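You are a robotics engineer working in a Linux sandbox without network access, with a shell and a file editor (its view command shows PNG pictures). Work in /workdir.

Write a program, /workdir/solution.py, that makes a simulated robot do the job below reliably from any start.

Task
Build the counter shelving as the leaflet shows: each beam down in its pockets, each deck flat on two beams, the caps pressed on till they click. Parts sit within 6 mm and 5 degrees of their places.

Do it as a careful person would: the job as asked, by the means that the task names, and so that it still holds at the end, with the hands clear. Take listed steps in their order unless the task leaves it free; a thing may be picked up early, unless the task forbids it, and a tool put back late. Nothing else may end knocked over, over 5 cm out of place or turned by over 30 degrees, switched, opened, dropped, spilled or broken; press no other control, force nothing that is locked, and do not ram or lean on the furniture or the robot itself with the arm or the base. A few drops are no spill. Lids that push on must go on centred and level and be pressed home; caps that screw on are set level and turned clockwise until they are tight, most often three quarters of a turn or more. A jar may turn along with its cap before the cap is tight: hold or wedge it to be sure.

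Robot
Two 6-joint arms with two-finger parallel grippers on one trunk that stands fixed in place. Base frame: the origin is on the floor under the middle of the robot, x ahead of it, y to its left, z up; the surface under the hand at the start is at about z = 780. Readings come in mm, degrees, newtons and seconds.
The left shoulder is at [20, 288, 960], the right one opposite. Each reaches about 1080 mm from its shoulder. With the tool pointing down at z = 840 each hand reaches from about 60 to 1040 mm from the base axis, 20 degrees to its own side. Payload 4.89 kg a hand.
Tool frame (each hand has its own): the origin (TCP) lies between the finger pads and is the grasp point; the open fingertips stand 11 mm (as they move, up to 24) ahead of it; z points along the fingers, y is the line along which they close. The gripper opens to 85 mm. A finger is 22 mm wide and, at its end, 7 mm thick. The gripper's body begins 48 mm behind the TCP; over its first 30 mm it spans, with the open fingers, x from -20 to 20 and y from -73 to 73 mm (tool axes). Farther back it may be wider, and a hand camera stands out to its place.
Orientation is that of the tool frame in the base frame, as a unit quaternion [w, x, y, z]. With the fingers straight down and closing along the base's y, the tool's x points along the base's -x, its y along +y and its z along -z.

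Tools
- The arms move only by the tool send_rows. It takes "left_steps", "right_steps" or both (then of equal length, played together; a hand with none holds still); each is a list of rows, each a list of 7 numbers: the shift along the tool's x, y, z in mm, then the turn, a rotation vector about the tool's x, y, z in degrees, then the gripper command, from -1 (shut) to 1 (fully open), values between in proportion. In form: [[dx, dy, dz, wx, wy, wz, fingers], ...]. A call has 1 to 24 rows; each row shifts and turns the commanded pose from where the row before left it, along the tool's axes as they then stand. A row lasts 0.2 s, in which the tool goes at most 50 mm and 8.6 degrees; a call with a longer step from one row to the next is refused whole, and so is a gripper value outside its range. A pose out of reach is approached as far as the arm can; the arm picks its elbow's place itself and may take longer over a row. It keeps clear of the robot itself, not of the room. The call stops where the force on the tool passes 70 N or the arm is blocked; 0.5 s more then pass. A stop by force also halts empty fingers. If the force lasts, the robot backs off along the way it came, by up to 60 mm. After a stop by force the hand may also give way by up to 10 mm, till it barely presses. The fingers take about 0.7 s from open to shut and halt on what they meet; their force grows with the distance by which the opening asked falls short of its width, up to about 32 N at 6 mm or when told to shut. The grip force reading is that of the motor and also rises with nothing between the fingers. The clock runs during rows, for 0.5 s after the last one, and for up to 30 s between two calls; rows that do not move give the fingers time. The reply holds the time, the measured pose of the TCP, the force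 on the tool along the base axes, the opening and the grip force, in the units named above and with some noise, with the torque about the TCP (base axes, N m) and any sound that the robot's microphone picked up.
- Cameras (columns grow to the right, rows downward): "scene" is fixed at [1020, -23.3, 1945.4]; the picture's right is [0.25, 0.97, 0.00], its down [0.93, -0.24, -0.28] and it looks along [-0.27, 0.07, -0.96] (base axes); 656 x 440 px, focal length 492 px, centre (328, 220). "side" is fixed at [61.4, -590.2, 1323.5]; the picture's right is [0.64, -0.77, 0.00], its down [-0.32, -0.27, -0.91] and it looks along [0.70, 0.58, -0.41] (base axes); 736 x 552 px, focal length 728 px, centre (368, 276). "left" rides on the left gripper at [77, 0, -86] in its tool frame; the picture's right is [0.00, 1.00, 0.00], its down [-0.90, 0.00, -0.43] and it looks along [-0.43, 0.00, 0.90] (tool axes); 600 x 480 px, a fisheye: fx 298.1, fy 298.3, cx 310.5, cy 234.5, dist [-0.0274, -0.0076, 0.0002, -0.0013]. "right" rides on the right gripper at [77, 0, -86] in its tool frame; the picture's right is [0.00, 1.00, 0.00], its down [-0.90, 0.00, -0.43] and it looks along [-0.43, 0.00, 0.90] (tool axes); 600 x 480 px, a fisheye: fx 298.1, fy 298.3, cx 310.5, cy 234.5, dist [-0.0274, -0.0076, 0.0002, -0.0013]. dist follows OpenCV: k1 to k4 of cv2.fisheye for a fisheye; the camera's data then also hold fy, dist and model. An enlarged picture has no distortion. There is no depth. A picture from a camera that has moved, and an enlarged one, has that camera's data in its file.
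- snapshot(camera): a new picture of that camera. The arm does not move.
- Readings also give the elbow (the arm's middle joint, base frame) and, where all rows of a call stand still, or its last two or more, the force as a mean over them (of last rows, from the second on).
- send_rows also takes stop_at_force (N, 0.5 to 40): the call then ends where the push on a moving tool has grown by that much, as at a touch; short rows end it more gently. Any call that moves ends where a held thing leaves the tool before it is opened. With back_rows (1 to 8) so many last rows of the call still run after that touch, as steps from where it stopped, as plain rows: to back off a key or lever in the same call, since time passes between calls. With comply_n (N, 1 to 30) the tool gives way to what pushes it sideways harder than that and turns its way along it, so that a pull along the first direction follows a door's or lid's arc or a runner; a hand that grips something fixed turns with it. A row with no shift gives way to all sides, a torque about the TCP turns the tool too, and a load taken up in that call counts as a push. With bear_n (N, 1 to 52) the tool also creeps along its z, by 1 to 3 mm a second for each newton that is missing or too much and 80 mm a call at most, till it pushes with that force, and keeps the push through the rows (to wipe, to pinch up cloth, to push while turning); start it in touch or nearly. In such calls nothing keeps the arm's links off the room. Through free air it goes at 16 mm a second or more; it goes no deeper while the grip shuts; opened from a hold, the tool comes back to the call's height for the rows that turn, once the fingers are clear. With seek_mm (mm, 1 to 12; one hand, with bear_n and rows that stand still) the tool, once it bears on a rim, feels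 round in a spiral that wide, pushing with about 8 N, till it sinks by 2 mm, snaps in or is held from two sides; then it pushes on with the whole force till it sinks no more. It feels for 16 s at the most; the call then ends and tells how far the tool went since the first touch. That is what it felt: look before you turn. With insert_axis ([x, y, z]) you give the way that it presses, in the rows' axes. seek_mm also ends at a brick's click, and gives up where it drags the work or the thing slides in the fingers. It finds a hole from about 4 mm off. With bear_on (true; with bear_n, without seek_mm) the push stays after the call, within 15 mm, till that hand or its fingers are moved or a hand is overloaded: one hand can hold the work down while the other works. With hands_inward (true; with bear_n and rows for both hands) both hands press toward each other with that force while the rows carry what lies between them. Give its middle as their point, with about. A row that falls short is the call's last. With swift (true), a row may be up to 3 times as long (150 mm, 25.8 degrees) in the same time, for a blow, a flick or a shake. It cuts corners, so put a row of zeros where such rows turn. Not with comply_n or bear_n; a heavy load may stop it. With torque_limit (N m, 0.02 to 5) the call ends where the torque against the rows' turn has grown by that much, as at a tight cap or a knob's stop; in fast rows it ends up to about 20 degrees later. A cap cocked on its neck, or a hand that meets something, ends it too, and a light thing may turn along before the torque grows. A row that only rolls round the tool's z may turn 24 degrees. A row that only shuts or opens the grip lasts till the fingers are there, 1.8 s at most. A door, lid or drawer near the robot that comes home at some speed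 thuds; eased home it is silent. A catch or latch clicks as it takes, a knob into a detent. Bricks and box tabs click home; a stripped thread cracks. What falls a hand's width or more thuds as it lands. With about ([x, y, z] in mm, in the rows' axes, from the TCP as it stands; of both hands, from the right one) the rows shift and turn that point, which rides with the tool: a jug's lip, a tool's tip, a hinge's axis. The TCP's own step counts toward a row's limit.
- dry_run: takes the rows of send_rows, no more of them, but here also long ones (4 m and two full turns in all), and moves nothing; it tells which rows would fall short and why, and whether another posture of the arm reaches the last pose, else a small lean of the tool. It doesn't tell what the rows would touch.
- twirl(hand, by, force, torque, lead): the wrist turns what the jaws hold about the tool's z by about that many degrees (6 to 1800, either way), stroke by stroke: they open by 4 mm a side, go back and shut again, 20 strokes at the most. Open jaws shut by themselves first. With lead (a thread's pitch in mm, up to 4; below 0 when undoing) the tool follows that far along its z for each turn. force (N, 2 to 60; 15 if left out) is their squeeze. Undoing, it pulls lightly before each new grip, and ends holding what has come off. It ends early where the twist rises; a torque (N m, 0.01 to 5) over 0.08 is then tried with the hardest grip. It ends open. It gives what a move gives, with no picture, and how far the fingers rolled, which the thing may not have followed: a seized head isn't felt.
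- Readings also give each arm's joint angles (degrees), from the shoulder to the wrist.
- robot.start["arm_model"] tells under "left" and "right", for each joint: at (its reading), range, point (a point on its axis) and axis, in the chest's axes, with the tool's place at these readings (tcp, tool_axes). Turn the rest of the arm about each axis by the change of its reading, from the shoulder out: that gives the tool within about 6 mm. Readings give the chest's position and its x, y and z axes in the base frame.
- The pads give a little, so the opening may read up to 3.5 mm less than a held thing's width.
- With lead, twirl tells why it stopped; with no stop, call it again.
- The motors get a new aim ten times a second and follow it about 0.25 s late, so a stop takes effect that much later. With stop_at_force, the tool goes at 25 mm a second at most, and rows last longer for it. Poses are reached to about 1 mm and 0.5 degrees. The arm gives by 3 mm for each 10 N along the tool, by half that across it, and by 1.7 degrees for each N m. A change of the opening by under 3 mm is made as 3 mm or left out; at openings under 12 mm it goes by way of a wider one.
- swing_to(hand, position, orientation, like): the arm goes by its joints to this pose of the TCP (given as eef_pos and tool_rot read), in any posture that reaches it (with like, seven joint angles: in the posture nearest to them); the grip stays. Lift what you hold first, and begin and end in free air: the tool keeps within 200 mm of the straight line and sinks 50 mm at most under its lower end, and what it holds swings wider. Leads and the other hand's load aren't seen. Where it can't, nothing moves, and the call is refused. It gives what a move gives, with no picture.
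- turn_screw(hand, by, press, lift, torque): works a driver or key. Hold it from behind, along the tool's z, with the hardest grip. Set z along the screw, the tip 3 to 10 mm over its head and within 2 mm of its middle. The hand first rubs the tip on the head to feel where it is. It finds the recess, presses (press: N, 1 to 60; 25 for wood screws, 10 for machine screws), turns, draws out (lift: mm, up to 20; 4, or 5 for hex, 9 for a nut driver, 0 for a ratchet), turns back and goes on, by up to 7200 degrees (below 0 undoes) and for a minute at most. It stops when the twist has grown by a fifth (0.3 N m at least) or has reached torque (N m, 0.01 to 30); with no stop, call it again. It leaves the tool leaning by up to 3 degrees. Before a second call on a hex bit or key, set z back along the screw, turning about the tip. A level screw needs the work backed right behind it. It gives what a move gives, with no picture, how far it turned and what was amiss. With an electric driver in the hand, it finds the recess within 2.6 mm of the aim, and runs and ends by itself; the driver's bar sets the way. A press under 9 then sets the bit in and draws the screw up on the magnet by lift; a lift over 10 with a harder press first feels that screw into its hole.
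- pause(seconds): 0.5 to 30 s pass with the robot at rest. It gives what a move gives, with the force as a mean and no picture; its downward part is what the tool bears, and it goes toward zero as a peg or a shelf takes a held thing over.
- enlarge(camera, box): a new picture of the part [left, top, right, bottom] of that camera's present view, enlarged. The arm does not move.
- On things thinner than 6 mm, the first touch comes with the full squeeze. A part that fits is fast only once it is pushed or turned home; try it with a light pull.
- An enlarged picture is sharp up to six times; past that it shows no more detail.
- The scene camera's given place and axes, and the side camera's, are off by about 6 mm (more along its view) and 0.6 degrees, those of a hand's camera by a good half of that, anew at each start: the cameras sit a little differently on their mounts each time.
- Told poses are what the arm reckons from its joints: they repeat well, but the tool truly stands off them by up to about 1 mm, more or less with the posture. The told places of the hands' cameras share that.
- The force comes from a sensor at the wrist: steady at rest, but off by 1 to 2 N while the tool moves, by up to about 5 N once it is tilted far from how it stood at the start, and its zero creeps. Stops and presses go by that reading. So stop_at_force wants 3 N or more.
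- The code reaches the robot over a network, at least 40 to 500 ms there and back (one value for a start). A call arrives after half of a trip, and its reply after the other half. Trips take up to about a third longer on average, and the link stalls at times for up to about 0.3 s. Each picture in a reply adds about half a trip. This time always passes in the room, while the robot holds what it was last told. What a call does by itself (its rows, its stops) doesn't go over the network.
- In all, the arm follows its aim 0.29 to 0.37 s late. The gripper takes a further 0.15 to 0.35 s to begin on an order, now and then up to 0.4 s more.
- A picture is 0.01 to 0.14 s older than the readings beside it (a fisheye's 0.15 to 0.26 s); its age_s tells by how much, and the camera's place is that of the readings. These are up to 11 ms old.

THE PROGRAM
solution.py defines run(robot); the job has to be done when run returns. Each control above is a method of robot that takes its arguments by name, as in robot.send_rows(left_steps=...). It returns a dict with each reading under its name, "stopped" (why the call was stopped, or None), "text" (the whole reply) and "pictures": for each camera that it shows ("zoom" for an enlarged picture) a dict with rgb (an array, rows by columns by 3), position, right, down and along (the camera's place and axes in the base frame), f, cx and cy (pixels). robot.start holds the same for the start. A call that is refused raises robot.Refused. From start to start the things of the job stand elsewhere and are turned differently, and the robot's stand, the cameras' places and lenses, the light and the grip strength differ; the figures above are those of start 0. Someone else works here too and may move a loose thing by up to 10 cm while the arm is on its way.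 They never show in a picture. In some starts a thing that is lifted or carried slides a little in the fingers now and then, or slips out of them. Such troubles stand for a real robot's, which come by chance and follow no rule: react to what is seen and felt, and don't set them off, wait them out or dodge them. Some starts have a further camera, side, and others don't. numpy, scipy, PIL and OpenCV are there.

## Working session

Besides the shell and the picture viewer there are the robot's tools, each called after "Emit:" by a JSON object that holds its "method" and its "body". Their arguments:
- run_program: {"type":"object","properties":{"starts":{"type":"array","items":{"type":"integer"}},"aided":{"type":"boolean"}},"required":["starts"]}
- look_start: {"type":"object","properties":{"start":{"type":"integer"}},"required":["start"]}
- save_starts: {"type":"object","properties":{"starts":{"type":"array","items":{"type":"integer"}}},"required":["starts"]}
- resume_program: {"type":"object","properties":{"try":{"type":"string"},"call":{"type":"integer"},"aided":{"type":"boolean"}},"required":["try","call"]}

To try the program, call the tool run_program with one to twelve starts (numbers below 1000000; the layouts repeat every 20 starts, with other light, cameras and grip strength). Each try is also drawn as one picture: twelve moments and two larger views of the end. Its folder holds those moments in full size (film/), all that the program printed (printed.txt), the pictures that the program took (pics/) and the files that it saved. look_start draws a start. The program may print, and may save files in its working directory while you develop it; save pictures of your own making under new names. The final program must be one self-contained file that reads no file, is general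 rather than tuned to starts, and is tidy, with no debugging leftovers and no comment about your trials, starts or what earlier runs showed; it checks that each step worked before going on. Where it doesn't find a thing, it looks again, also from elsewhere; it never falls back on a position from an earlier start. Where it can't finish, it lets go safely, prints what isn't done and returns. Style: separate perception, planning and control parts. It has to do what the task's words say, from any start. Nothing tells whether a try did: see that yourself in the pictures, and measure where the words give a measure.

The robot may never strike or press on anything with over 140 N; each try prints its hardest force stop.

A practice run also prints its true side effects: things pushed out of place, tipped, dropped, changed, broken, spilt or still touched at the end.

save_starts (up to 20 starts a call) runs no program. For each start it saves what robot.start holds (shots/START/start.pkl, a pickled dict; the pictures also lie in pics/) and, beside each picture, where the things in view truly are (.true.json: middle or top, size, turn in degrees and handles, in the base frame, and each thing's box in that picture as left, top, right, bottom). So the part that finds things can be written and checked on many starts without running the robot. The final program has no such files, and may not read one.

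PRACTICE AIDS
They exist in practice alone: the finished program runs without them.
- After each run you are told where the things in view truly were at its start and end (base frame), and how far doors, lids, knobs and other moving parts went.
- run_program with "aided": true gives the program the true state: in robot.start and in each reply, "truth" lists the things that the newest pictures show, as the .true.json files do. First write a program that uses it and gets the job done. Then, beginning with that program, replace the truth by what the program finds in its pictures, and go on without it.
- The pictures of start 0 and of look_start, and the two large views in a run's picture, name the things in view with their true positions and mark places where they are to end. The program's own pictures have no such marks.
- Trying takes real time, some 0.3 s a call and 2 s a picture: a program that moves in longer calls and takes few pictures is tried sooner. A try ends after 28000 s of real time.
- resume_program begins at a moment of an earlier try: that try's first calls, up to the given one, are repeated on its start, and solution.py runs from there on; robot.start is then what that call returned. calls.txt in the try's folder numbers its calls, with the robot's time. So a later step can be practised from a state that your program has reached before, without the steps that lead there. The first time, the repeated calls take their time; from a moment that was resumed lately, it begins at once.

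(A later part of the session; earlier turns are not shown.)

```bash
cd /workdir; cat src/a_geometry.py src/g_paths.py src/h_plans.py
```

```text
import contextlib
import copy
import functools
import itertools
import math

import cv2
import numpy as np
from scipy import ndimage, optimize, sparse, spatial
from scipy.spatial.transform import Rotation

X, Y, Z = np.eye(3)
inv = np.linalg.inv


def unit(v):
    v = np.asarray(v, float)
    return v / max(np.linalg.norm(v), 1e-12)


def rot(axis, degrees):
    return rot_vec(unit(axis) * degrees)


def rot_vec(degrees):
    return cv2.Rodrigues(np.radians(np.asarray(degrees, float)))[0]


def turn_of(matrix):
    """Rotation vector of a matrix, in degrees."""
    return np.degrees(Rotation.from_matrix(matrix).as_rotvec())


def angle_between(a, b):
    return math.degrees(math.acos(np.clip(np.dot(unit(a), unit(b)), -1, 1)))


def pose(position=(0, 0, 0), rotation=None):
    T = np.eye(4)
    T[:3, 3] = position
    if rotation is not None:
        T[:3, :3] = rotation
    return T


def apply(T, points):
    return np.asarray(points, float) @ T[:3, :3].T + T[:3, 3]


def shifted(T, shift):
    return pose(T[:3, 3] + shift, T[:3, :3])


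def axes_zy(z, y):
    """Rotation whose z is given and whose y lies nearest to the given one."""
    z = unit(z)
    x = unit(np.cross(y, z))
    return np.column_stack([x, np.cross(z, x), z])


def blend(A, B, t):
    turn = turn_of(A[:3, :3].T @ B[:3, :3])
    return pose(A[:3, 3] + t * (B[:3, 3] - A[:3, 3]), A[:3, :3] @ rot_vec(t * turn))


def gap(A, B):
    """Distance in mm and angle in degrees between two poses."""
    cosine = (np.trace(A[:3, :3].T @ B[:3, :3]) - 1) / 2
    return float(np.linalg.norm(A[:3, 3] - B[:3, 3])), math.degrees(math.acos(np.clip(cosine, -1, 1)))


def wrap(degrees):
    return (degrees + 180.0) % 360.0 - 180.0


# ---------------------------------------------------------------- planning: free space and paths

def strung(a, b, radius, count):
    return np.column_stack([np.linspace(a, b, count), np.full(count, radius)])


def link_spheres(joints):
    """Spheres round the upper arm and forearm, and round the wrist."""
    base, elbow, wrist, flange, n, k = joints
    limbs = [strung(base + 138 * n, elbow + 138 * n, 58, 8), strung(elbow, elbow + 138 * n, 60, 3),
             strung(elbow + 7 * n, wrist + 7 * n, 44, 9)]
    hub = flange - 100 * k
    return np.vstack(limbs), np.vstack([strung(wrist - 14 * n, hub, 43, 5), strung(hub - 12 * k, flange + 8 * k, 42, 4)])


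class Space:
    """The room that one arm has among things and the other arm, with a load in its hand or without."""

    def __init__(self, kinematics, solids, other_arm, opening, load=None):
        self.kinematics, self.solids, self.other_arm = kinematics, solids, other_arm
        self.posture, self.hand = kinematics.posture, hand_spheres(max(round(opening), 0))
        self.load = None if load is None else load.spheres()

    def hand_room(self, T, enough=30.0):
        return self.solids.clearance(moved(T, self.hand), enough)

    def load_room(self, T, enough=30.0):
        return enough if self.load is None else self.solids.clearance(moved(T, self.load), enough)

    def arm_room(self, q, enough=30.0):
        """Clearance of the links from things, and of the whole arm from the robot."""
        T, joints = self.kinematics.chain(q)
        limbs, wrist = link_spheres(joints)
        room = min(self.solids.clearance(limbs[8:], enough + 5), self.solids.clearance(wrist, enough + 5)) - 5
        front = moved(T, self.hand[::3] if self.load is None else np.vstack([self.hand[::3], self.load[::3]]))
        room = min(room, sphere_gap(front, limbs) - 5)
        return min(room, sphere_gap(np.vstack([front, limbs, wrist]), self.other_arm) - 8)

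    def room(self, q, enough=30.0):
        T = self.kinematics.forward(q)
        return min(self.hand_room(T, enough), self.load_room(T, enough), self.arm_room(q, enough))

    def line(self, A, B, step=8.0):
        """Postures along a straight move of the tool, or None if the arm can't follow it."""
        distance, angle = gap(A, B)
        postures = []
        for t in np.linspace(0, 1, 2 + int(max(distance, 4 * angle) / step)):
            q = self.posture(blend(A, B, t))
            if q is None or postures and np.abs(q - postures[-1]).max() > 25:
                return None
            postures.append(q)
        return postures

    def exit(self, T, need=14.0):
        """The pose to which a short straight move leads from a tight place into the most room, up to need."""
        q = self.posture(T)
        best, most = T, need if q is None else self.room(q)
        least = min(most, 2.0) - 1
        back, home = -T[:3, 2], unit((self.kinematics.base * self.kinematics.flip - T[:3, 3]) * (1, 1, 0))
        for way in (back, Z, unit(back + Z), unit(back * (1, 1, 0) + 0.2 * Z), unit(home + Z), home, Y, -Y):
            for far in np.arange(6, 150, 6.0) if most < need else ():
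                q = self.posture(shifted(T, far * way))
                room = least - 1 if q is None else self.room(q)
                if room > most + 1:
                    best, most = shifted(T, far * way), room
                if room < least or most >= need:
                    break
        return best

    def free(self, a, b, need):
        """Whether the joints can go straight from a to b; steps as far as the clearance allows."""
        length = max(sweep(a, b), 1e-6)
        done = 0.0
        while done < length:
            room = self.room(a + (b - a) * done / length, 60.0)
            if room < need:
                return False
            done += max(room - need / 2, 5.0) * 1.3
        return True

    def path(self, start, goal, need=12.0):
        """Postures that lead from start to goal, or None."""
        need = max(min(need, self.room(start) - 1, self.room(goal) - 1), -1.0)
        if self.free(start, goal, need):
            return [start, goal]
        for height in (60, 130, 220):
            points = [start, self.raised(start, height), self.raised(goal, height), goal]
            if all(self.free(a, b, need) for a, b in zip(points, points[1:])):
                return self.shortened(points, need)
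        points = self.explore(start, goal, need)
        return points and self.shortened(points, need)

    def raised(self, q, height):
        T = self.kinematics.forward(q)
        inward = unit((self.kinematics.base * self.kinematics.flip - T[:3, 3]) * (1, 1, 0))
        options = (self.posture(shifted(T, height * Z + back * inward)) for back in (0, 40, 100, 180))
        return next((p for p in options if p is not None and p[2] > 20), q)

    def explore(self, start, goal, need, rounds=700):
        """Grows a tree from each end until they meet."""
        trees, rng = [([start], [-1]), ([goal], [-1])], np.random.default_rng(0)
        low = np.maximum(np.minimum(start, goal) - (30, 35, 35, 50, 45, 60), self.kinematics.LOW)
        high = np.minimum(np.maximum(start, goal) + (30, 15, 45, 50, 45, 60), self.kinematics.HIGH)
        low[4] = max(low[4], 16)

        def grow(tree, target, reach):
            nodes, parents = tree
            nearest = int(np.argmin(sweep(np.array(nodes), target)))
            q = nodes[nearest] + (target - nodes[nearest]) * min(1, reach / max(sweep(nodes[nearest], target), 1e-6))
            if self.room(q) < need or not self.free(nodes[nearest], q, need):
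                return False
            nodes.append(q)
            parents.append(nearest)
            return True

        def branch(tree):
            chain, i = [], len(tree[0]) - 1
            while i >= 0:
                chain.append(tree[0][i])
                i = tree[1][i]
            return chain

        for turn in range(rounds):
            one, other = trees[turn % 2], trees[1 - turn % 2]
            if grow(one, rng.uniform(low, high), rng.choice((40, 150))) and grow(other, one[0][-1], 1e6):
                return branch(trees[0])[::-1] + branch(trees[1])[1:]
        return None

    def shortened(self, points, need):
        for _ in range(2):
            points = [p for a, b in zip(points, points[1:]) for p in (a, (a + b) / 2)] + points[-1:]
            kept, i = [points[0]], 0
            while i < len(points) - 1:
                i = next(j for j in range(len(points) - 1, i, -1) if j == i + 1 or self.free(points[i], points[j], need))
                kept.append(points[i])
            points = kept[::-1]
        return points


def sweep(a, b):
    """About how far (mm) the hand and its load move between two postures."""
    d = np.radians(b - a)
    pitch = d[..., 1] + d[..., 2] - d[..., 3]
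    return np.sqrt((850 * d[..., 0]) ** 2 + (430 * d[..., 1]) ** 2 + (400 * (d[..., 1] + d[..., 2])) ** 2
                   + (330 * pitch) ** 2 + (300 * d[..., 4]) ** 2 + (160 * d[..., 5]) ** 2)


def sphere_gap(a, b):
    return float((spatial.distance.cdist(a[:, :3], b[:, :3]) - a[:, 3:] - b[:, 3]).min())


# ---------------------------------------------------------------- planning: the scene and the places of the parts

TABLE = Shape("table", [block((BENCH_EDGE, 900), (-1300, 1300), (-400, -MAT_THICKNESS))])
TRUNK = Shape("trunk", [block((-200, 150), (-600, 600), (0, 830))])
ACROSS = rot(Z, 90)
LONGEST_LEVER = 70.0
COUNTS = {POST: 4, BEAM: 6, DECK: 3, CAP: 4}


class Scene:
    """What is known of the bench: the fixtures, the loose parts and the parts already built in."""

    def __init__(self, tray, stand, base):
        self.tray, self.stand, self.base = tray, stand, base
        self.table = Thing(TABLE, pose((*tray.at[:2], TABLE_Z + MAT_THICKNESS), tray.T[:3, :3]))
        self.loose, self.built, self.clutter = [], {}, None
        self.failures, self.unclicked = [], []

    def things(self, *without):
        every = [self.tray, self.stand, self.base, *self.loose, *self.built.values()]
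        return [thing for thing in every if thing and not any(thing is other for other in without)]

    def solids(self, *without):
        return Solids([self.table, Thing(TRUNK, np.eye(4)), *self.things(*without)], self.clutter)

    def open_slots(self, *shapes):
        """The empty slots of the leaflet's first unfinished step, or of the first that takes one of these shapes."""
        steps = ([slot for slot in step if slot not in self.built and slot.shape in (shapes or COUNTS)] for step in leaflet())
        return next(filter(None, steps), [])

    def missing(self, shape):
        return COUNTS[shape] - sum(thing.shape is shape for thing in self.things())

    def failure_cost(self, T):
        """Grows with each time that the hand has failed near this pose."""
        return sum(25 for distance, angle in (gap(T, F) for F in self.failures) if distance < 18 and angle < 22)

    def level_under(self, points):
        """Height of the mat or the table under points, or None if they aren't all well within one of them."""
        around = padded(points, 6) * (1, 1, 0) + (TABLE_Z + 4) * Z
        on_mat = Solids.distances(Thing(MATS, self.table.T).planes(), around).min(1) <= 0
        if apply(inv(self.table.T), around)[:, 0].min() < BENCH_EDGE + 20 or on_mat.any() != on_mat.all():
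            return None
        return TABLE_Z + MAT_THICKNESS * on_mat.all()

    def shelving(self):
        return [self.base, *self.built.values()]

    def move_shelving(self, T):
        change = T @ inv(self.base.T)
        for thing in self.shelving():
            thing.T = change @ thing.T

    def posts_of(self, slot):
        """The standing posts that carry what goes into a slot, by their own slots."""
        return {other: post for other, post in self.built.items() if other.shape is POST and slot.shape is not POST
                and slot.i in (0, other.i) and slot.j in (0, other.j)}

    def seat(self, slot):
        """The pose of a slot, with the lean that its posts have."""
        local, posts = slot.local, self.posts_of(slot)
        if posts:
            up = (slot.local[2, 3] - POST_LENGTH / 2) * Z
            leans = np.array([apply(inv(self.base.T) @ post.T, up) - apply(other.local, up) for other, post in posts.items()])
            skew = 0.0 if slot.j else -np.mean(leans[:, 0] * [other.j for other in posts]) / SOCKET_Y
            local = pose(local[:3, 3] + leans.mean(0), rot(Z, math.degrees(skew)) @ local[:3, :3])
        return self.base.T @ local


class Slot:
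    """The place of one part in the shelving. i tells front (-1) or rear (1), j right (-1) or left (1)."""

    def __init__(self, shape, i=0, j=0, level=0):
        self.shape, self.i, self.j, self.level = shape, i, j, level
        floor = POCKET_FLOOR + level * LEVEL_PITCH
        height = {POST: POST_LENGTH / 2, BEAM: floor + BEAM_HEIGHT / 2, DECK: floor + BEAM_HEIGHT,
                  CAP: POST_LENGTH + CAP_ROOF - CAP_HEIGHT / 2}[shape]
        self.local = pose((i * SOCKET_X, j * SOCKET_Y, height), ACROSS)

    def __eq__(self, other):
        return str(self) == str(other)

    def __hash__(self):
        return hash(str(self))

    def __str__(self):
        words = [("front", "", "rear")[self.i + 1], ("right", "", "left")[self.j + 1], self.shape.kind]
        return " ".join(word for word in words if word) + (f" of level {self.level + 1}" if self.shape in (BEAM, DECK) else "")

    def routes(self):
        """Ways in, as shifts from the seat in the base plate's axes: from free air, over a hover, to the seat."""
        top = POST_LENGTH + 35 - self.local[2, 3]
        if self.shape is POST:
            return [[75 * Z, 41 * Z, 0 * Z]]
        if self.shape is DECK:
            return [[top * Z, 16 * Z, 0 * Z]]
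        if self.shape is CAP:
            return [[65 * Z, 24 * Z, 0 * Z]]
        inward, over = -self.i * X, 26 * Z
        return [[36 * inward + max(top, 50) * Z, 36 * inward + over, 15 * inward + over, over, 0 * Z],
                [-70 * inward + over, -15 * inward + over, over, 0 * Z]]


def leaflet():
    """The steps in the leaflet's order; the slots of one step may be filled in any order."""
    corners = [(1, 1), (1, -1), (-1, 1), (-1, -1)]
    steps = [[Slot(POST, i, j) for i, j in corners]]
    for level in range(3):
        steps += [[Slot(BEAM, i, 0, level) for i in (1, -1)], [Slot(DECK, 0, 0, level)]]
    return steps + [[Slot(CAP, i, j) for i, j in corners]]


# ---------------------------------------------------------------- planning: grasps

class Grasp:
    """A tool pose in a part's frame. A skew grasp turns the part as the fingers shut, to end as held."""

    def __init__(self, T, width, cost, spot, held=None, opening=None):
        self.T, self.width, self.cost, self.spot = T, width, cost, spot
        self.held = inv(T) if held is None else held
        self.opening = opening or width + 16

    def firm(self, part):
        """Whether the fingers can hold the part against its weight without letting it swing."""
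        return part.shape is not POST or np.linalg.norm(part.T[:2, :3] @ self.spot) < LONGEST_LEVER

    def skewed(self, axis, degrees):
        about = pose(self.spot) @ pose(rotation=rot(axis, degrees)) @ pose(-self.spot)
        opening = self.opening + 24 * math.tan(math.radians(abs(degrees)))
        return Grasp(about @ self.T, self.width, self.cost + 10 + abs(degrees), self.spot, self.held, opening)


def held_grasp(arm):
    """The grasp that a hand has on its load, as last seen."""
    return Grasp(inv(arm.load.T), round(arm.width + 1), 0.0, None)


def pinches(closing, width, approaches, spots, bites, tilts, cost=0.0):
    """Grasps whose pads reach a bite (mm) beyond a spot, for each tilt in the plane of the pads."""
    for approach, spot, bite, tilt, roll in itertools.product(approaches, spots, bites, tilts, (1, -1)):
        z = rot(closing, tilt) @ approach
        tip = spot + (bite - 11 * abs(math.sin(math.radians(tilt)))) * approach
        yield Grasp(pose(tip - fingertip(width) * z, axes_zy(z, roll * closing)), width,
                    cost + 0.6 * (max(bites) - bite) + 0.15 * min(np.linalg.norm(spot), 80) + 0.03 * abs(tilt), spot)


def both(*values):
    return sorted({sign * value for value in values for sign in (1, -1)})


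@functools.lru_cache(None)
def grasps_of(shape):
    if shape is POST:
        spots, tilts = [z * Z for z in (-116, -100, -84, -28, -19, -10, 47, 56, 65, 117)], both(0, 15, 30, 42, 54)
        grasps = [*pinches(X, 20, (Y, -Y), spots, (5, 10), tilts),
                  *pinches(Y, 14, (X, -X), spots + [z * Z for z in (-55, 0, 20, 95)], (3, 9), tilts),
                  *pinches(Y, 14, [-Z], [125 * Z], [30], both(0, 15, 30, 45))]
    elif shape is BEAM:
        spots = [x * X for x in both(0, 12, 24, 45, 70)]
        grasps = [*pinches(Y, 8, [-Z], spots, (1, 7), both(0, 12, 24, 40)),
                  *pinches(Y, 8, [Z], spots, (1, 7), both(0, 24)),
                  *pinches(Z, 22, (Y, -Y), spots, (2.5, 7), both(0, 12, 24), 10)]
    elif shape is DECK:
        grasps = [*pinches(X, 5, [-Z], [(0, y, 17) for y in both(0, 12, 24)], [9], both(0, 10, 20, 32, 45))]
    else:
        tilts = both(0, 15, 30, 45)
        grasps = [*pinches(Y, 20, (Z, -Z), [0 * Z], [5], tilts), *pinches(Y, 20, (X, -X), [0 * Z], (3, 9), tilts),
                  *pinches(X, 26, (Z, -Z), [0 * Z], [5], tilts, 2), *pinches(X, 26, (Y, -Y), [0 * Z], [6], tilts, 2),
                  *pinches(Z, 18, (X, -X, Y, -Y), [0 * Z], [6], tilts, 8)]
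    own = Solids([Thing(shape, np.eye(4))])
    return [g for g in grasps if own.clearance(moved(g.T, hand_spheres(g.width + 4))) > 1.2]


@functools.lru_cache(None)
def skew_grasps_of(shape):
    if shape is not POST:
        return []
    skews = [g.skewed(axis, degrees) for g in grasps_of(shape) for degrees in both(15) if abs(g.spot[2]) < LONGEST_LEVER
             for axis in (Z, np.cross(Z, g.T[:3, 1]))]
    own = Solids([Thing(shape, np.eye(4))])
    return [g for g in skews if own.clearance(moved(g.T, hand_spheres(round(g.opening)))) > 2.5]


SIGHTS = {POST: [(0, 0, -132)], BEAM: [(s * 98, 0, -14) for s in (-1, 1)],
          DECK: [(s * 84, t * 40, -8) for s in (-1, 1) for t in (-1, 1)], CAP: [(0, 0, -22)]}


@functools.lru_cache(None)
def sight_cost(shape, grasp):
    """Nothing if the hand's camera sees where the held part meets its seat."""
    points = apply(grasp.held, SIGHTS[shape])
    local = apply(inv(CAMERA_MOUNT), points)
    off = np.degrees(np.arctan2(np.linalg.norm(local[:, :2] * (0.8, 1), axis=1), local[:, 2]))
    off[Solids([Thing(hand_shape(grasp.width), np.eye(4))]).hide(CAMERA_MOUNT[:3, 3], points)] = 90
    return float(np.clip(2 * (off.min() - 36), 0, 20))


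class Pick:
    """A way to take a part: the arm, the grasp, the fingers' opening, and the tool's ways to it and out with it."""

    def __init__(self, arm, part, grasp, opening, cost):
        self.arm, self.part, self.grasp, self.opening, self.cost = arm, part, grasp, opening, cost
        self.back = self.lifts = None

    @property
    def T(self):
        return self.part.T @ self.grasp.T


class Placing:
    """A way to put a held part down: the part's poses along the route, and the slot if it has one."""

    def __init__(self, poses, cost, slot=None):
        self.poses, self.cost, self.slot = poses, cost, slot


def comfort_cost(q, kinematics):
    """Grows as a posture nears a joint's end, the stretched elbow or the wrist's dead point."""
    margin = np.minimum(q - kinematics.LOW, kinematics.HIGH - q)
    margin[4] = min(margin[4], q[4] - 14)
    return float(np.maximum(12 - margin, 0).sum())


def room_cost(room):
    return 1.5 * max(7 - room, 0) + 4 * max(2.5 - room, 0) if room > 0.5 else math.inf


RESTING = {POST: [(rot(X, s * 90), 7.0) for s in (1, -1)] + [(rot(Y, s * 90), 22.0) for s in (1, -1)],
           BEAM: [(np.eye(3), 11.0)] + [(rot(X, s * 90), 4.0) for s in (1, -1)], DECK: [(np.eye(3), DECK_CLEAT)],
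           CAP: [(np.eye(3), 9.0)] + [(rot(axis, s * 90), height) for axis, height in ((X, 10.0), (Y, 13.0)) for s in (1, -1)]}


class Planner:
    """Chooses grasps and routes for one part among the other things of the scene."""

    def __init__(self, scene, part, arms):
        self.scene, self.part, self.arms, self.slots = scene, part, arms, scene.open_slots(part.shape)
        self.solids, self.fixed = scene.solids(part), scene.solids(part, *scene.loose)
        self.near = Solids([t for t in scene.things(part) if t is not scene.tray] + [Thing(FITTINGS, scene.tray.T)], scene.clutter)
        self.floor = Solids([scene.table, Thing(MATS, scene.tray.T)])
        self.insertions = {}

    def supposing(self, T):
        """The same planner, were the part to lie at another pose."""
        other = copy.copy(self)
        other.part = Thing(self.part.shape, T)
        return other

    def space(self, arm, opening, load=None):
        return Space(arm.kinematics, self.solids, arm.parked_other, opening, load)

    def hand_room(self, T, opening):
        """The hand's clearance, where a finger's width over the table is as good as plenty."""
        hand = moved(T, hand_spheres(round(opening)))
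        low = self.floor.clearance(hand, 10)
        return min(self.near.clearance(hand, 10), 10 if low > 1 else low - 1)

    def reachable(self, grasps):
        """Yields a pick for each grasp that an arm can reach and shut."""
        for grasp in grasps:
            T = self.part.T @ grasp.T
            if T[2, 2] > 0.1 or T[2, 3] - 100 * T[2, 2] < TABLE_Z + 40 or not grasp.firm(self.part):
                continue
            postures = [(arm, arm.kinematics.posture(T)) for arm in self.arms]
            postures = [(arm, q) for arm, q in postures if q is not None]
            shut = self.hand_room(T, grasp.width) if postures else -1
            if shut > 0.5:
                cost, opening = min((room_cost(min(shut, self.hand_room(T, grasp.opening - less))) + 1.5 * less, grasp.opening - less)
                                    for less in (0, 8))
                cost += grasp.cost + 8 * max(0.6 + T[2, 2], 0) + self.scene.failure_cost(T)
                yield from (Pick(arm, self.part, grasp, opening, cost + comfort_cost(q, arm.kinematics)) for arm, q in postures if cost < 1e3)

    def picks(self, grasps):
        return sorted(self.reachable(grasps), key=lambda pick: pick.cost)

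    def complete(self, pick):
        """Finds the way to the grasp and the way out with the part. Tells whether there are such."""
        if pick.lifts is None:
            space, T = self.space(pick.arm, pick.opening), pick.T
            within = np.eye(3) - np.outer(T[:3, 1], T[:3, 1])
            ways = [unit(within @ side - T[:3, 2]) for side in (0 * Z, Z, 0.6 * T[:3, 0], -0.6 * T[:3, 0])]
            backs = (far * way for far in (70, 35) for way in ways)
            pick.back = next((back for back in backs if self.passable(space, [T, shifted(T, back)], pick.opening, 0.5)), None)
            pick.lifts = [] if pick.back is None else self.way_out(pick, self.solids)
            if pick.back is not None and not pick.lifts:
                pick.lifts, pick.cost = self.way_out(pick, self.fixed), pick.cost + 40
        return bool(pick.lifts)

    def passable(self, space, poses, opening, need):
        """Whether the arm can follow straight lines through tool poses with that much room for the hand."""
        for A, B in zip(poses, poses[1:]):
            postures = space.line(A, B, 12.0)
            if postures is None or min(space.arm_room(q) for q in postures[::3] + postures[-1:]) < 3:
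                return False
            if any(self.hand_room(blend(A, B, t), opening) < need for t in np.linspace(0, 1, len(postures))):
                return False
        return True

    def way_out(self, pick, obstacles):
        """Tool poses that bring the part from where it lies, past the obstacles, into free air."""
        T, grasp = pick.T, pick.grasp
        load = Thing(self.part.shape, grasp.held)
        space, body = self.space(pick.arm, grasp.width, load), moved(T, load.spheres())
        need = min(obstacles.clearance(body), 0) - 1.0
        if need < -9:
            return []

        @functools.lru_cache(None)
        def clear(a, b):
            shifts = np.linspace((*a, 0), (*b, 0), 2 + int(math.dist(a, b) / 8))[:0:-1]
            return all(obstacles.clearance(body + shift, 5) > need for shift in shifts)

        home = unit((pick.arm.shoulder - T[:3, 3]) * (1, 1, 0))
        along = (T @ grasp.held)[:3, 2 if self.part.shape is POST else 0]
        along = along * np.sign(along @ (T[:3, 3] - (T @ grasp.held)[:3, 3] - 100 * T[:3, 2]))
        routes = [[60 * Z], [15 * Z, 60 * Z + 25 * home], [10 * Z, 50 * Z + 60 * home]]
        for far in (30, 70, 120, 180, 250):
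            for way in (along, home, -Y, Y, unit(home - Y), unit(home + Y)):
                routes += [[up * Z, up * Z + far * way, 60 * Z + far * way + 20 * home] for up in (4, 18, 45)]
        for route in routes:
            poses, corners = [shifted(T, shift) for shift in route], [(0, 0, 0), *map(tuple, route)]
            if all(map(clear, corners, corners[1:])) and space.load_room(poses[-1], 10) > 8 \
                    and self.passable(space, [T, *poses], grasp.width, 0.3):
                pick.cost += 0.04 * np.linalg.norm(route[-1])
                return poses
        return []

    def placing(self, arm, grasp, poses, cost, slot=None):
        """The placing through these poses of the part, if hand and arm have room for it; else None."""
        tools, opening = [P @ inv(grasp.held) for P in poses], grasp.width + 12
        space = self.space(arm, opening)
        q = space.posture(tools[-1])
        room = -1 if q is None else self.hand_room(tools[-1], opening)
        if room < 1 or not self.passable(space, tools, grasp.width, 2.0 if slot else 0.5):
            return None
        if not self.passable(space, [tools[-1], tools[-1] @ pose(-30 * Z)], opening, 1):
            return None
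        return Placing(poses, cost + room_cost(room) + comfort_cost(q, arm.kinematics) + self.scene.failure_cost(tools[-1]), slot)

    def insertion(self, arm, grasp):
        """The best way to build the part in with this grasp, or None."""
        if (arm, grasp) not in self.insertions:
            found = []
            for rank, slot in enumerate(self.slots):
                seat = self.scene.seat(slot)
                for symmetry, route in itertools.product(slot.shape.symmetries, slot.routes()):
                    poses = [shifted(seat, self.scene.base.T[:3, :3] @ shift) @ symmetry for shift in route]
                    found.append(self.placing(arm, grasp, poses, 7 * rank + sight_cost(slot.shape, grasp), slot))
            self.insertions[arm, grasp] = min(filter(None, found), key=lambda placing: placing.cost, default=None)
        return self.insertions[arm, grasp]

    def direct(self, grasps, limit=np.inf):
        """The best pick whose grasp also builds the part in, with the cost of both, or None."""
        best = None
        for pick in self.picks(grasps):
            if pick.cost + sight_cost(self.part.shape, pick.grasp) < limit:
                placing = self.insertion(pick.arm, pick.grasp)
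                if placing and pick.cost + placing.cost < limit and self.complete(pick) and pick.cost + placing.cost < limit:
                    best, limit = pick, pick.cost + placing.cost
        return best and (limit, best)

    def free_places(self):
        """The poses in which the part can rest elsewhere: first those with much room around, the nearest first."""
        shape, shelving, found = self.part.shape, Solids(self.scene.shelving()), []
        middle = self.scene.tray.at[1]
        for spot in sheet((560, 940), (middle - 700, middle + 700), 45):
            if self.near.clearance(np.array([[*spot[:2], TABLE_Z + 16, 6.0]])) < 8:
                continue
            for (R, height), yaw in itertools.product(RESTING[shape], range(0, 360, 30)):
                T = pose(spot + height * Z, rot(Z, yaw) @ R)
                level = self.scene.level_under(apply(T, shape.solids[0]))
                if level:
                    body = moved(shifted(T, level * Z), shape.spheres[::3])
                    room = min(self.near.clearance(body, 26), shelving.clearance(body, 78) / 3)
                    if room > 9:
                        found.append((np.linalg.norm((spot - self.part.at)[:2]) - 25 * room + 15 * height, shifted(T, level * Z)))
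        return [T for _, T in sorted(found, key=lambda place: place[0])]

    def put_downs(self, arm, grasp, drop=0.0):
        """Yields ways to lay the part down with this grasp."""
        placings = (self.placing(arm, grasp, [shifted(T, 45 * Z), shifted(T, drop * Z)], 0.0) for T in self.free_places)
        return (placing for placing in placings if placing and placing.cost < 15)

    def staging(self, arm, grasp):
        """The put-down after which the part is best taken again to be built in, or None."""
        best, lowest = None, np.inf
        for count, placing in enumerate(itertools.islice(self.put_downs(arm, grasp), 0, 200, 5)):
            plan = self.supposing(placing.poses[-1]).direct(grasps_of(self.part.shape), min(lowest, 70))
            cost = plan[0] if plan else 100 - 20 * placing.poses[-1][2, 2]
            if cost < lowest:
                best, lowest = placing, cost
            if lowest < 25 + 2 * count:
                break
        return best or next(self.put_downs(arm, grasp, 6.0), None)

    def removal(self, grasps):
        """The best pick after which the part can be laid down elsewhere, with its cost, or None."""
        picks = (pick for pick in self.picks(grasps)[:50] if any(self.put_downs(pick.arm, pick.grasp)) and self.complete(pick))
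        return min(((pick.cost, pick) for pick in itertools.islice(picks, 5)), key=lambda option: option[0], default=None)
```

```bash
cd /workdir; cat src/h_shifts.py src/i_views.py src/k_arm.py
```

```text
# ---------------------------------------------------------------- planning: drawing a part within reach

PRESS_SPOTS = {POST: [z * Z for z in both(0, 25, 50, 75, 95, 112)], BEAM: [x * X for x in both(0, 35, 70)], CAP: [0 * Z],
               DECK: [(x, y, 0) for x in both(30, 60) for y in both(0, 28)]}
GYRATION = {POST: 110.0, BEAM: 80.0, DECK: 70.0, CAP: 12.0}
FINGERTIP_CORNERS = np.vstack([box(11, 6.6, (fingertip(0),) * 2), box(7.5, 12.5, (fingertip(0) - 6,) * 2)])
DRAG_STEP = 15.0


class Drag:
    """A way to draw a part along under the shut fingertips: the tool's poses, and where the part should end."""

    def __init__(self, arm, part, tools, end):
        self.arm, self.part, self.tools, self.end, self.cost = arm, part, tools, end, 0.0


def trailed(part, contact, step, count):
    """Yields the poses of a part that is drawn along by one point, step by step."""
    T, local = part.T, apply(inv(part.T), contact)
    for _ in range(count):
        point = apply(T, local)
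        lever = (point - T[:3, 3]) * (1, 1, 0)
        turn = math.degrees(np.cross(lever, step)[2] / (GYRATION[part.shape] ** 2 + lever @ lever))
        T = pose(point + step, rot(Z, turn)) @ pose(-point) @ T
        yield T


class DragPlanner(Planner):
    """Finds how to draw a part that no grasp can lift toward a place where one can."""

    def marks(self, T):
        corners = self.part.shape.solids[0]
        return apply(T, corners[[0, 7]])[:, :2].ravel()

    def goals(self, poses):
        """The marks of poses, and a toll for lying far out."""
        return np.array([self.marks(T) for T in poses]), np.array([0.8 * max(T[0, 3] - 960, 0) for T in poses])

    def remaining(self, T, goals):
        marks, tolls = goals
        return np.sort(np.linalg.norm(marks - self.marks(T), axis=1) / math.sqrt(2) + tolls)[:4].mean()

    def blocked(self, obstacles):
        """A test of whether the part, moved to another pose, runs into the obstacles."""
        spheres = self.part.shape.spheres[::1 + len(self.part.shape.spheres) // 90]
        slope = np.ptp(moved(self.part.T, spheres)[:, 2]) if self.part.shape is POST else 0.0
        rise = (slope > 3) * min(slope, MAT_THICKNESS) * Z
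        least = np.minimum(obstacles.gaps(moved(self.part.T, spheres)), 0) - 3
        return lambda T: (obstacles.gaps(moved(shifted(T, rise), spheres)) < least).any()

    def handy_poses(self, side):
        """The nearest poses to its left (1) or right (-1) from which the part can be lifted with ease."""
        part, blocked = self.part, self.blocked(self.fixed)
        grasps = [g for g in grasps_of(part.shape) if (part.T @ g.T)[2, 2] < -0.5 and g.firm(part)]
        grasps = sorted(grasps, key=lambda g: g.cost)[:90]
        poses = [pose(part.at + shift * (1, side, 1), rot(Z, yaw) @ part.T[:3, :3])
                 for shift in sheet((-320, 160), (0, 440), 40) for yaw in range(-120, 121, 20)]
        poses.sort(key=lambda T: self.remaining(part.T, self.goals([T])))

        def handy(T):
            if any(blocked(blend(part.T, T, t)) for t in (1, 0.5, 0.25, 0.75)) or blocked(shifted(T, 45 * Z)):
                return False
            picks = self.supposing(T).reachable(grasps)
            return any(pick.cost - pick.grasp.cost < 3 and self.hand_room(shifted(pick.T, 40 * Z), pick.opening) > 9
                       and pick.arm.kinematics.posture(shifted(pick.T, 70 * Z)) is not None for pick in picks)

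        return list(itertools.islice(filter(handy, poses[:1200]), 20))

    def presses(self, arm, contact):
        """Tool poses that set a corner of the shut fingertips on a point, with their costs, best first."""
        outward = contact - arm.shoulder
        found, own = [], Solids([self.part])
        for swing, pitch, roll in itertools.product(range(-90, 91, 15), (18, 27, 38, 52, 70), both(15, 45, 75)):
            R = rot(Z, math.degrees(math.atan2(outward[1], outward[0])) + swing) @ rot(Y, pitch + 90) @ rot(Z, roll + 180)
            tips = FINGERTIP_CORNERS @ R.T
            T = pose(contact - tips[tips[:, 2].argmin()], R)
            q = arm.kinematics.posture(T)
            room = -1 if q is None or q[2] < 10 else self.hand_room(T, 0)
            if room > 2 and own.clearance(moved(T, hand_spheres(0)), 1) > -1.5 and self.space(arm, 0).arm_room(q) > 4:
                cost = 2 * room_cost(room) + comfort_cost(q, arm.kinematics) + 0.1 * abs(roll) + self.scene.failure_cost(T)
                found.append((cost + 0.1 * abs(pitch - 45), T))
        return sorted(found, key=lambda option: option[0])

    def strokes(self, contact, goals):
        """Straight draws of one point that bring the part nearer to the goals: the cost, step, count and end pose."""
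        blocked, crowded, start = self.blocked(self.fixed), self.blocked(self.solids), self.remaining(self.part.T, goals)
        for bearing in range(0, 360, 15):
            step, toll, best = DRAG_STEP * rot(Z, bearing) @ X, 0.0, 5.0
            lever = (contact - self.part.at) @ unit(step)
            for count, T in enumerate(trailed(self.part, contact, step, 14), 1):
                gain = start - self.remaining(T, goals)
                if gain < best - 25 or blocked(T):
                    break
                toll += 4 * crowded(T) + 0.01 * max(-lever, 0)
                if gain - toll > best:
                    best = gain - toll
                    yield 0.7 * start - best, step, count, T

    def drag(self):
        """The draw that gains most, with its cost, or None."""
        sides = [self.goals(poses) for poses in map(self.handy_poses, (1, -1)) if poses]
        options = []
        for spot in PRESS_SPOTS[self.part.shape] if sides else ():
            above = apply(self.part.T, spot) + 300 * Z
            contact = above - min(Solids([self.part]).entry(above, -Z[None])[0], 300) * Z
            presses = sorted(((cost, arm, T) for arm in self.arms for cost, T in self.presses(arm, contact)), key=lambda press: press[0])
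            presses = presses[:4] + presses[4::1 + len(presses) // 8]
            for goals in sides if presses else ():
                options += [(0.6 * awkward + cost, arm, T, step, count, end)
                            for cost, step, count, end in self.strokes(contact, goals) for awkward, arm, T in presses]
        for cost, arm, T, step, count, end in sorted(options, key=lambda option: option[0]):
            tools = [shifted(T, k * step) for k in range(count + 1)]
            q = arm.kinematics.posture(tools[-1])
            if q is not None and q[2] > 10 and self.hand_room(tools[-1], 0) > 2 \
                    and self.passable(self.space(arm, 0), [shifted(T, 12 * Z), T, tools[-1], shifted(tools[-1], 12 * Z)], 0, 2):
                return cost, Drag(arm, self.part, tools, end)
        return None


# ---------------------------------------------------------------- planning: the next move

def next_move(scene, arms, parts):
    """What is best done next with one of these parts: a pick to build it in or to lay it elsewhere, or a drag; or None."""
    planners = [DragPlanner(scene, part, arms) for part in parts]

    def direct(planner):
        # Beams that lie on their side suit only some of the slots, so they are used when they can be.
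        plan = planner.direct(grasps_of(planner.part.shape))
        return plan and (plan[0] - 30 * (planner.part.shape is BEAM and planner.part.T[2, 2] < 0.7), plan[1])

    def removal(planner):
        shape = planner.part.shape
        plan = planner.removal(grasps_of(shape)) or planner.removal(skew_grasps_of(shape))
        return plan and (plan[0] + 45, plan[1])

    def drag(planner):
        plan = planner.drag()
        return plan and (90 + 0.01 * plan[0], plan[1])

    cost, move = np.inf, None
    for kind, least in ((direct, 0), (removal, 50), (drag, 95)):
        if cost > least:
            cost, move = min([(cost, move), *filter(None, map(kind, planners))], key=lambda plan: plan[0])
    if move:
        move.cost = cost
    return move


def in_the_way(scene, parts):
    """The other loose parts that lie close to these."""
    wanted = Solids(parts)
    return [other for other in scene.loose if other not in parts and wanted.clearance(other.spheres()) < 25]


def fingertip_press(scene, arms, point):
    """The arm and the tool pose that best set the shut fingertips on a point from above."""
    options = []
    for arm, yaw in itertools.product(arms, range(0, 360, 30)):
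        T = pose(point + fingertip(0) * Z, rot(Z, yaw) @ rot(Y, 180))
        q = arm.kinematics.posture(T)
        if q is not None and Space(arm.kinematics, scene.solids(), arm.parked_other, 0).room(arm.kinematics.posture(shifted(T, 9 * Z))) > 5:
            options.append((comfort_cost(q, arm.kinematics) + 0.01 * sweep(arm.resting, q) + scene.failure_cost(T), arm, T))
    if not options:
        raise Trouble("no hand can press there")
    return min(options, key=lambda option: option[0])[1:]


# ---------------------------------------------------------------- planning: viewpoints

# For the left hand, mirrored for the right: the eye, the place on the bench that it looks at, and its roll.
OVERVIEW = [((640, -40, 1180), (790, 240), 45), ((660, 110, 1170), (790, 100), 0), ((690, 420, 1170), (820, 380), -5),
            ((760, 660, 1140), (830, 350), -60), ((870, 540, 1150), (990, 210), -65), ((780, 280, 1200), (970, 260), 0)]
OVERVIEW_CROP, BENCH_MIDDLE = [130, 5, 490, 355], 75.0
WATCHED = {POST: [(s * 11, t * 8, z) for s in (-1, 1) for t in (-1, 1) for z in (-128, -60, 0)],
           BEAM: [(x, 0, z) for x in both(40, 75, 92) for z in (-11, 11)],
           DECK: [(x, y, 4) for x in both(0, 80) for y in both(44)], CAP: padded((0, 0, -4), 12)}
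VIEW_DISTANCE = {"post": 230.0, "beam": 200.0, "deck": 210.0, "cap": 170.0}


def camera_aim(eye, target, roll):
    """The tool pose that puts the hand's camera at eye, with the target clear of the fingers."""
    z = unit(np.subtract(target, eye))
    y = unit(np.cross(z, rot(Z, roll) @ Y))
    return pose(eye, np.column_stack([np.cross(y, z), y, z]) @ rot(X, -13)) @ inv(CAMERA_MOUNT)


def overview_postures(space, side):
    s = 1 if side == "left" else -1
    for (x, y, z), (target_x, target_y), roll in OVERVIEW:
        T = camera_aim((x, BENCH_MIDDLE + s * y, z), (target_x, BENCH_MIDDLE + s * target_y, TABLE_Z + 10), s * roll)
        postures = (space.posture(shifted(T, back * unit((-1, 0.3 * s, 0)))) for back in (0, 30, 60, 100))
        yield from itertools.islice((q for q in postures if q is not None and q[2] > 20 and space.room(q) > 8), 1)


def new_side(eyes):
    """Rates ways of looking: from above, and apart from the earlier ones."""
    return lambda way, target: 0.3 * max(angle_between(way, Z) - 30, 0) + sum(
        1.2 * max(32 - angle_between(way, eye - target), 0) for eye in eyes)


def along_level(axis):
    """Rates ways of looking: along a level axis from either end, and from a little above."""
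    return lambda way, target: 0.4 * min(angle_between(way, sign * axis + 0.45 * Z) for sign in (1, -1))


def viewpoints(space, start, points, hiders, distance, rating):
    """Postures from which the hand's camera sees most of the points, best first, with their costs."""
    target, options = points.mean(0), []
    for height, bearing, far in itertools.product((82, 65, 48, 32, 18, 9), range(0, 360, 30), (0, 70, 150)):
        way = rot(Z, bearing) @ rot(Y, -height) @ X
        eye = target + (distance + far) * way
        seen = 1 - hiders.hide(eye, points).mean()
        cost = 100 * (1 - seen) + 0.12 * far + rating(way, target)
        for roll in (-90, -45, 0, 45, 90, 180) if seen > 0.1 else ():
            q = space.posture(camera_aim(eye, target, roll))
            if q is not None:
                options.append((cost + 0.02 * sweep(start, q) + comfort_cost(q, space.kinematics), q))
    return ((cost, q) for cost, q in sorted(options, key=lambda option: option[0]) if space.room(q) > 14)


def hidden_places(scene, views):
    """Spots on the bench, in the lee of the stand or the shelving, that fewer than two of the views show."""
    middle = scene.tray.at[1]
    spots = sheet((scene.tray.at[0] + BENCH_EDGE, FARTHEST - 40), (middle - 500, middle + 500), 35) + (TABLE_Z + 16) * Z
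    hiders = Solids(list(filter(None, [scene.stand, *scene.shelving()])))
    spots = spots[hiders.gaps(np.column_stack([spots, np.zeros(len(spots))])) > 6]
    shown = sum((view.contains(view.project(spots)[0]) & ~hiders.hide(view.eye, spots) for view in views), np.zeros(len(spots)))
    return spots[shown < 2]


# ---------------------------------------------------------------- control: arms and cameras

class Trouble(Exception):
    """A step didn't go as planned."""


class Lost(Trouble):
    """A part has left the fingers of a hand."""

    def __init__(self, arm):
        super().__init__(f"a part has slipped out of the {arm.side} hand")
        self.place = arm.T[:3, 3]


class Arm:
    """Turns tool poses into rows, and keeps track of the commanded pose and of what the hand holds."""

    def __init__(self, rig, side):
        self.rig, self.side = rig, side
        self.kinematics = Kinematics(side, rig.robot.start)
        self.aim, self.opening, self.load = self.T, min(self.width, MAX_OPENING), None
        self.grip, self.trail = 0.0, []
        self.shoulder = self.kinematics.base * self.kinematics.flip
        resting = pose((400, 450 if side == "left" else -450, TABLE_Z + 370), np.diag([-1.0, 1.0, -1.0]))
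        self.resting = next(q for q in self.kinematics.inverse(resting) if q[4] > 0)

    def reading(self, name):
        return np.array(self.rig.reply[f"{self.side}_{name}"], float)

    @property
    def T(self):
        w, x, y, z = self.reading("tool_rot")
        return pose(self.reading("eef_pos"), Rotation.from_quat([x, y, z, w]).as_matrix())

    @property
    def q(self):
        return self.reading("joint angles")[[0, 1, 3, 4, 5, 6]]

    @property
    def force(self):
        return self.reading("ft_force")

    @property
    def width(self):
        return float(self.reading("grip_width"))

    @property
    def other(self):
        return self.rig.arms["left" if self.side == "right" else "right"]

    def held(self):
        return Thing(self.load.shape, self.T @ self.load.T)

    def hand(self, T=None):
        return Thing(hand_shape(max(round(self.width), 0)), self.T if T is None else T)

    def sees(self, point):
        """Whether the hand itself leaves its camera a clear line to a point."""
        return not Solids([self.hand()]).hide((self.T @ CAMERA_MOUNT)[:3, 3], point[None])[0]

    def spheres(self, q):
        T, joints = self.kinematics.chain(q)
        load = [moved(T, self.load.spheres()[::3])] if self.load else []
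        return np.vstack([*link_spheres(joints), moved(T, hand_spheres(round(MAX_OPENING))[::4]), *load])

    def parked(self):
        return self.spheres(self.resting)

    @property
    def parked_other(self):
        """The other arm once it has made way. It stays over the bench while it holds something."""
        return self.other.spheres(self.other.q) if self.other.load else self.other.parked

    def space(self, solids):
        return Space(self.kinematics, solids, self.other.spheres(self.other.q), self.width, self.load)

    def back_off(self, solids):
        """Feels its way out of a tight place."""
        door = self.space(solids).exit(self.T)
        if gap(door, self.T)[0] > 1:
            self.reach(door, 5.0, stop_at_force=8)

    def go(self, q, solids):
        """Goes round the solids to a posture, the last stretch by feel if it is tight. Tells whether there was a way."""
        self.back_off(solids)
        space, goal = self.space(solids), self.kinematics.forward(q)
        door = space.exit(goal)
        points = space.path(self.q, q if door is goal else space.posture(door))
        if points:
            self.follow(points)
            if door is not goal:
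                self.creep(goal)
        return bool(points)

    def park(self, solids):
        if not self.load and sweep(self.q, self.resting) > 30 and not self.go(self.resting, solids):
            raise Trouble(f"the {self.side} arm has no way back")

    def send(self, poses, **options):
        """Goes through the poses, a row each. Returns why it was stopped, or None."""
        fingers = 2 * self.opening / MAX_OPENING - 1
        for first in range(0, len(poses), 24):
            chunk = [self.aim, *poses[first:first + 24]]
            steps = [inv(a) @ b for a, b in zip(chunk, chunk[1:])]
            rows = [[*np.round(s[:3, 3], 3).tolist(), *np.round(turn_of(s[:3, :3]), 4).tolist(), fingers] for s in steps]
            stopped = self.rig.call("send_rows", **{self.side + "_steps": rows}, **options)["stopped"]
            self.aim = self.T if stopped else chunk[-1]
            if self.load and self.width < 0.5 * self.grip:
                self.load = None
                raise Lost(self)
            if stopped:
                return stopped
        return None

    def follow(self, points, speed=45.0, settle=2):
        """Moves through postures, easing in and out. speed is in mm per row."""
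        fine = [self.kinematics.forward(a + (b - a) * t) for a, b in zip(points, points[1:])
                for t in np.linspace(0, 1, 2 + int(sweep(a, b) / 4))[1:]]
        steps = [gap(a, b) for a, b in zip([self.aim] + fine, fine)]
        rows = np.cumsum([max(d / speed, a / min(7.4, speed / 3)) for d, a in steps])
        marks = np.r_[0.5, np.linspace(0.5, rows[-1] - 0.4, 1 + math.ceil(max(rows[-1] - 0.9, 0)))[1:]]
        poses = [fine[min(i, len(fine) - 1)] for i in np.searchsorted(rows, marks)] + [fine[-1]] * (1 + settle)
        self.trail = []
        stopped = self.send(poses)
        if stopped:
            self.rest()
            raise Trouble(f"the {self.side} arm was stopped: {stopped}")
        if gap(self.T, self.aim)[0] > 3:
            self.aim = self.T

    def straight(self, T, speed=20.0, settle=0, **options):
        """Moves the tool along a line. Returns why it was stopped, or None."""
        distance, angle = gap(self.aim, T)
        self.trail.append(self.aim)
        count = max(1, math.ceil(max(distance / speed, angle / min(7.0, speed / 2))))
        return self.send([blend(self.aim, T, (i + 1) / count) for i in range(count)] + [T] * settle, **options)

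    def reach(self, T, speed=20.0, settle=2, **options):
        """As straight, but makes up for the offset between the commanded and the measured pose."""
        return self.straight(pose(T[:3, 3] + self.aim[:3, 3] - self.T[:3, 3], T[:3, :3] @ self.T[:3, :3].T @ self.aim[:3, :3]),
                             speed, settle, **options)

    def creep(self, T, force=6.0, speed=5.0):
        """Reaches a pose by feel, where nothing should be in the way."""
        if self.reach(T, speed, stop_at_force=force):
            self.rest()
            raise Trouble(f"the {self.side} hand met something")

    def retrace(self, mark=0):
        """Goes back along its straight moves, to where it stood when it had made so many of them."""
        for T in self.trail[mark:][::-1]:
            if gap(self.aim, T)[0] > 3:
                self.straight(T, 5.0, stop_at_force=12)
        del self.trail[mark:]

    def rest(self, rows=3):
        self.send([self.aim] * rows)

    def set_opening(self, opening):
        self.opening = float(np.clip(opening, 0, MAX_OPENING))
        self.send([self.aim])


class Rig:
    """The robot's arms and cameras, and its latest readings."""

    def __init__(self, robot):
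        self.robot, self.reply, self.sounds = robot, robot.start, []
        self.arms = {side: Arm(self, side) for side in ("right", "left")}
        self.cameras = {name: Camera(p) for name, p in robot.start["pictures"].items()}

    def call(self, control, **arguments):
        try:
            self.reply = getattr(self.robot, control)(**arguments)
        except self.robot.Refused as refusal:
            raise Trouble(f"{control} was refused: {refusal}") from refusal
        if self.reply.get("heard"):
            self.sounds.append(str(self.reply["heard"]))
        return self.reply

    def picture(self, name, crop):
        zoom = self.robot.enlarge(camera=name, box=crop)["pictures"]["zoom"]
        return View(zoom, self.cameras[name], [arm.hand() for arm in self.arms.values()], self.arms[name].width)

    def picture_of(self, arm, points):
        """An enlarged picture of those points that a hand's camera has in view, or None."""
        camera = self.cameras[arm.side]
        crop = camera.crop(apply(inv(arm.T @ CAMERA_MOUNT @ camera.correction), points))
        return crop and self.picture(arm.side, crop)
```

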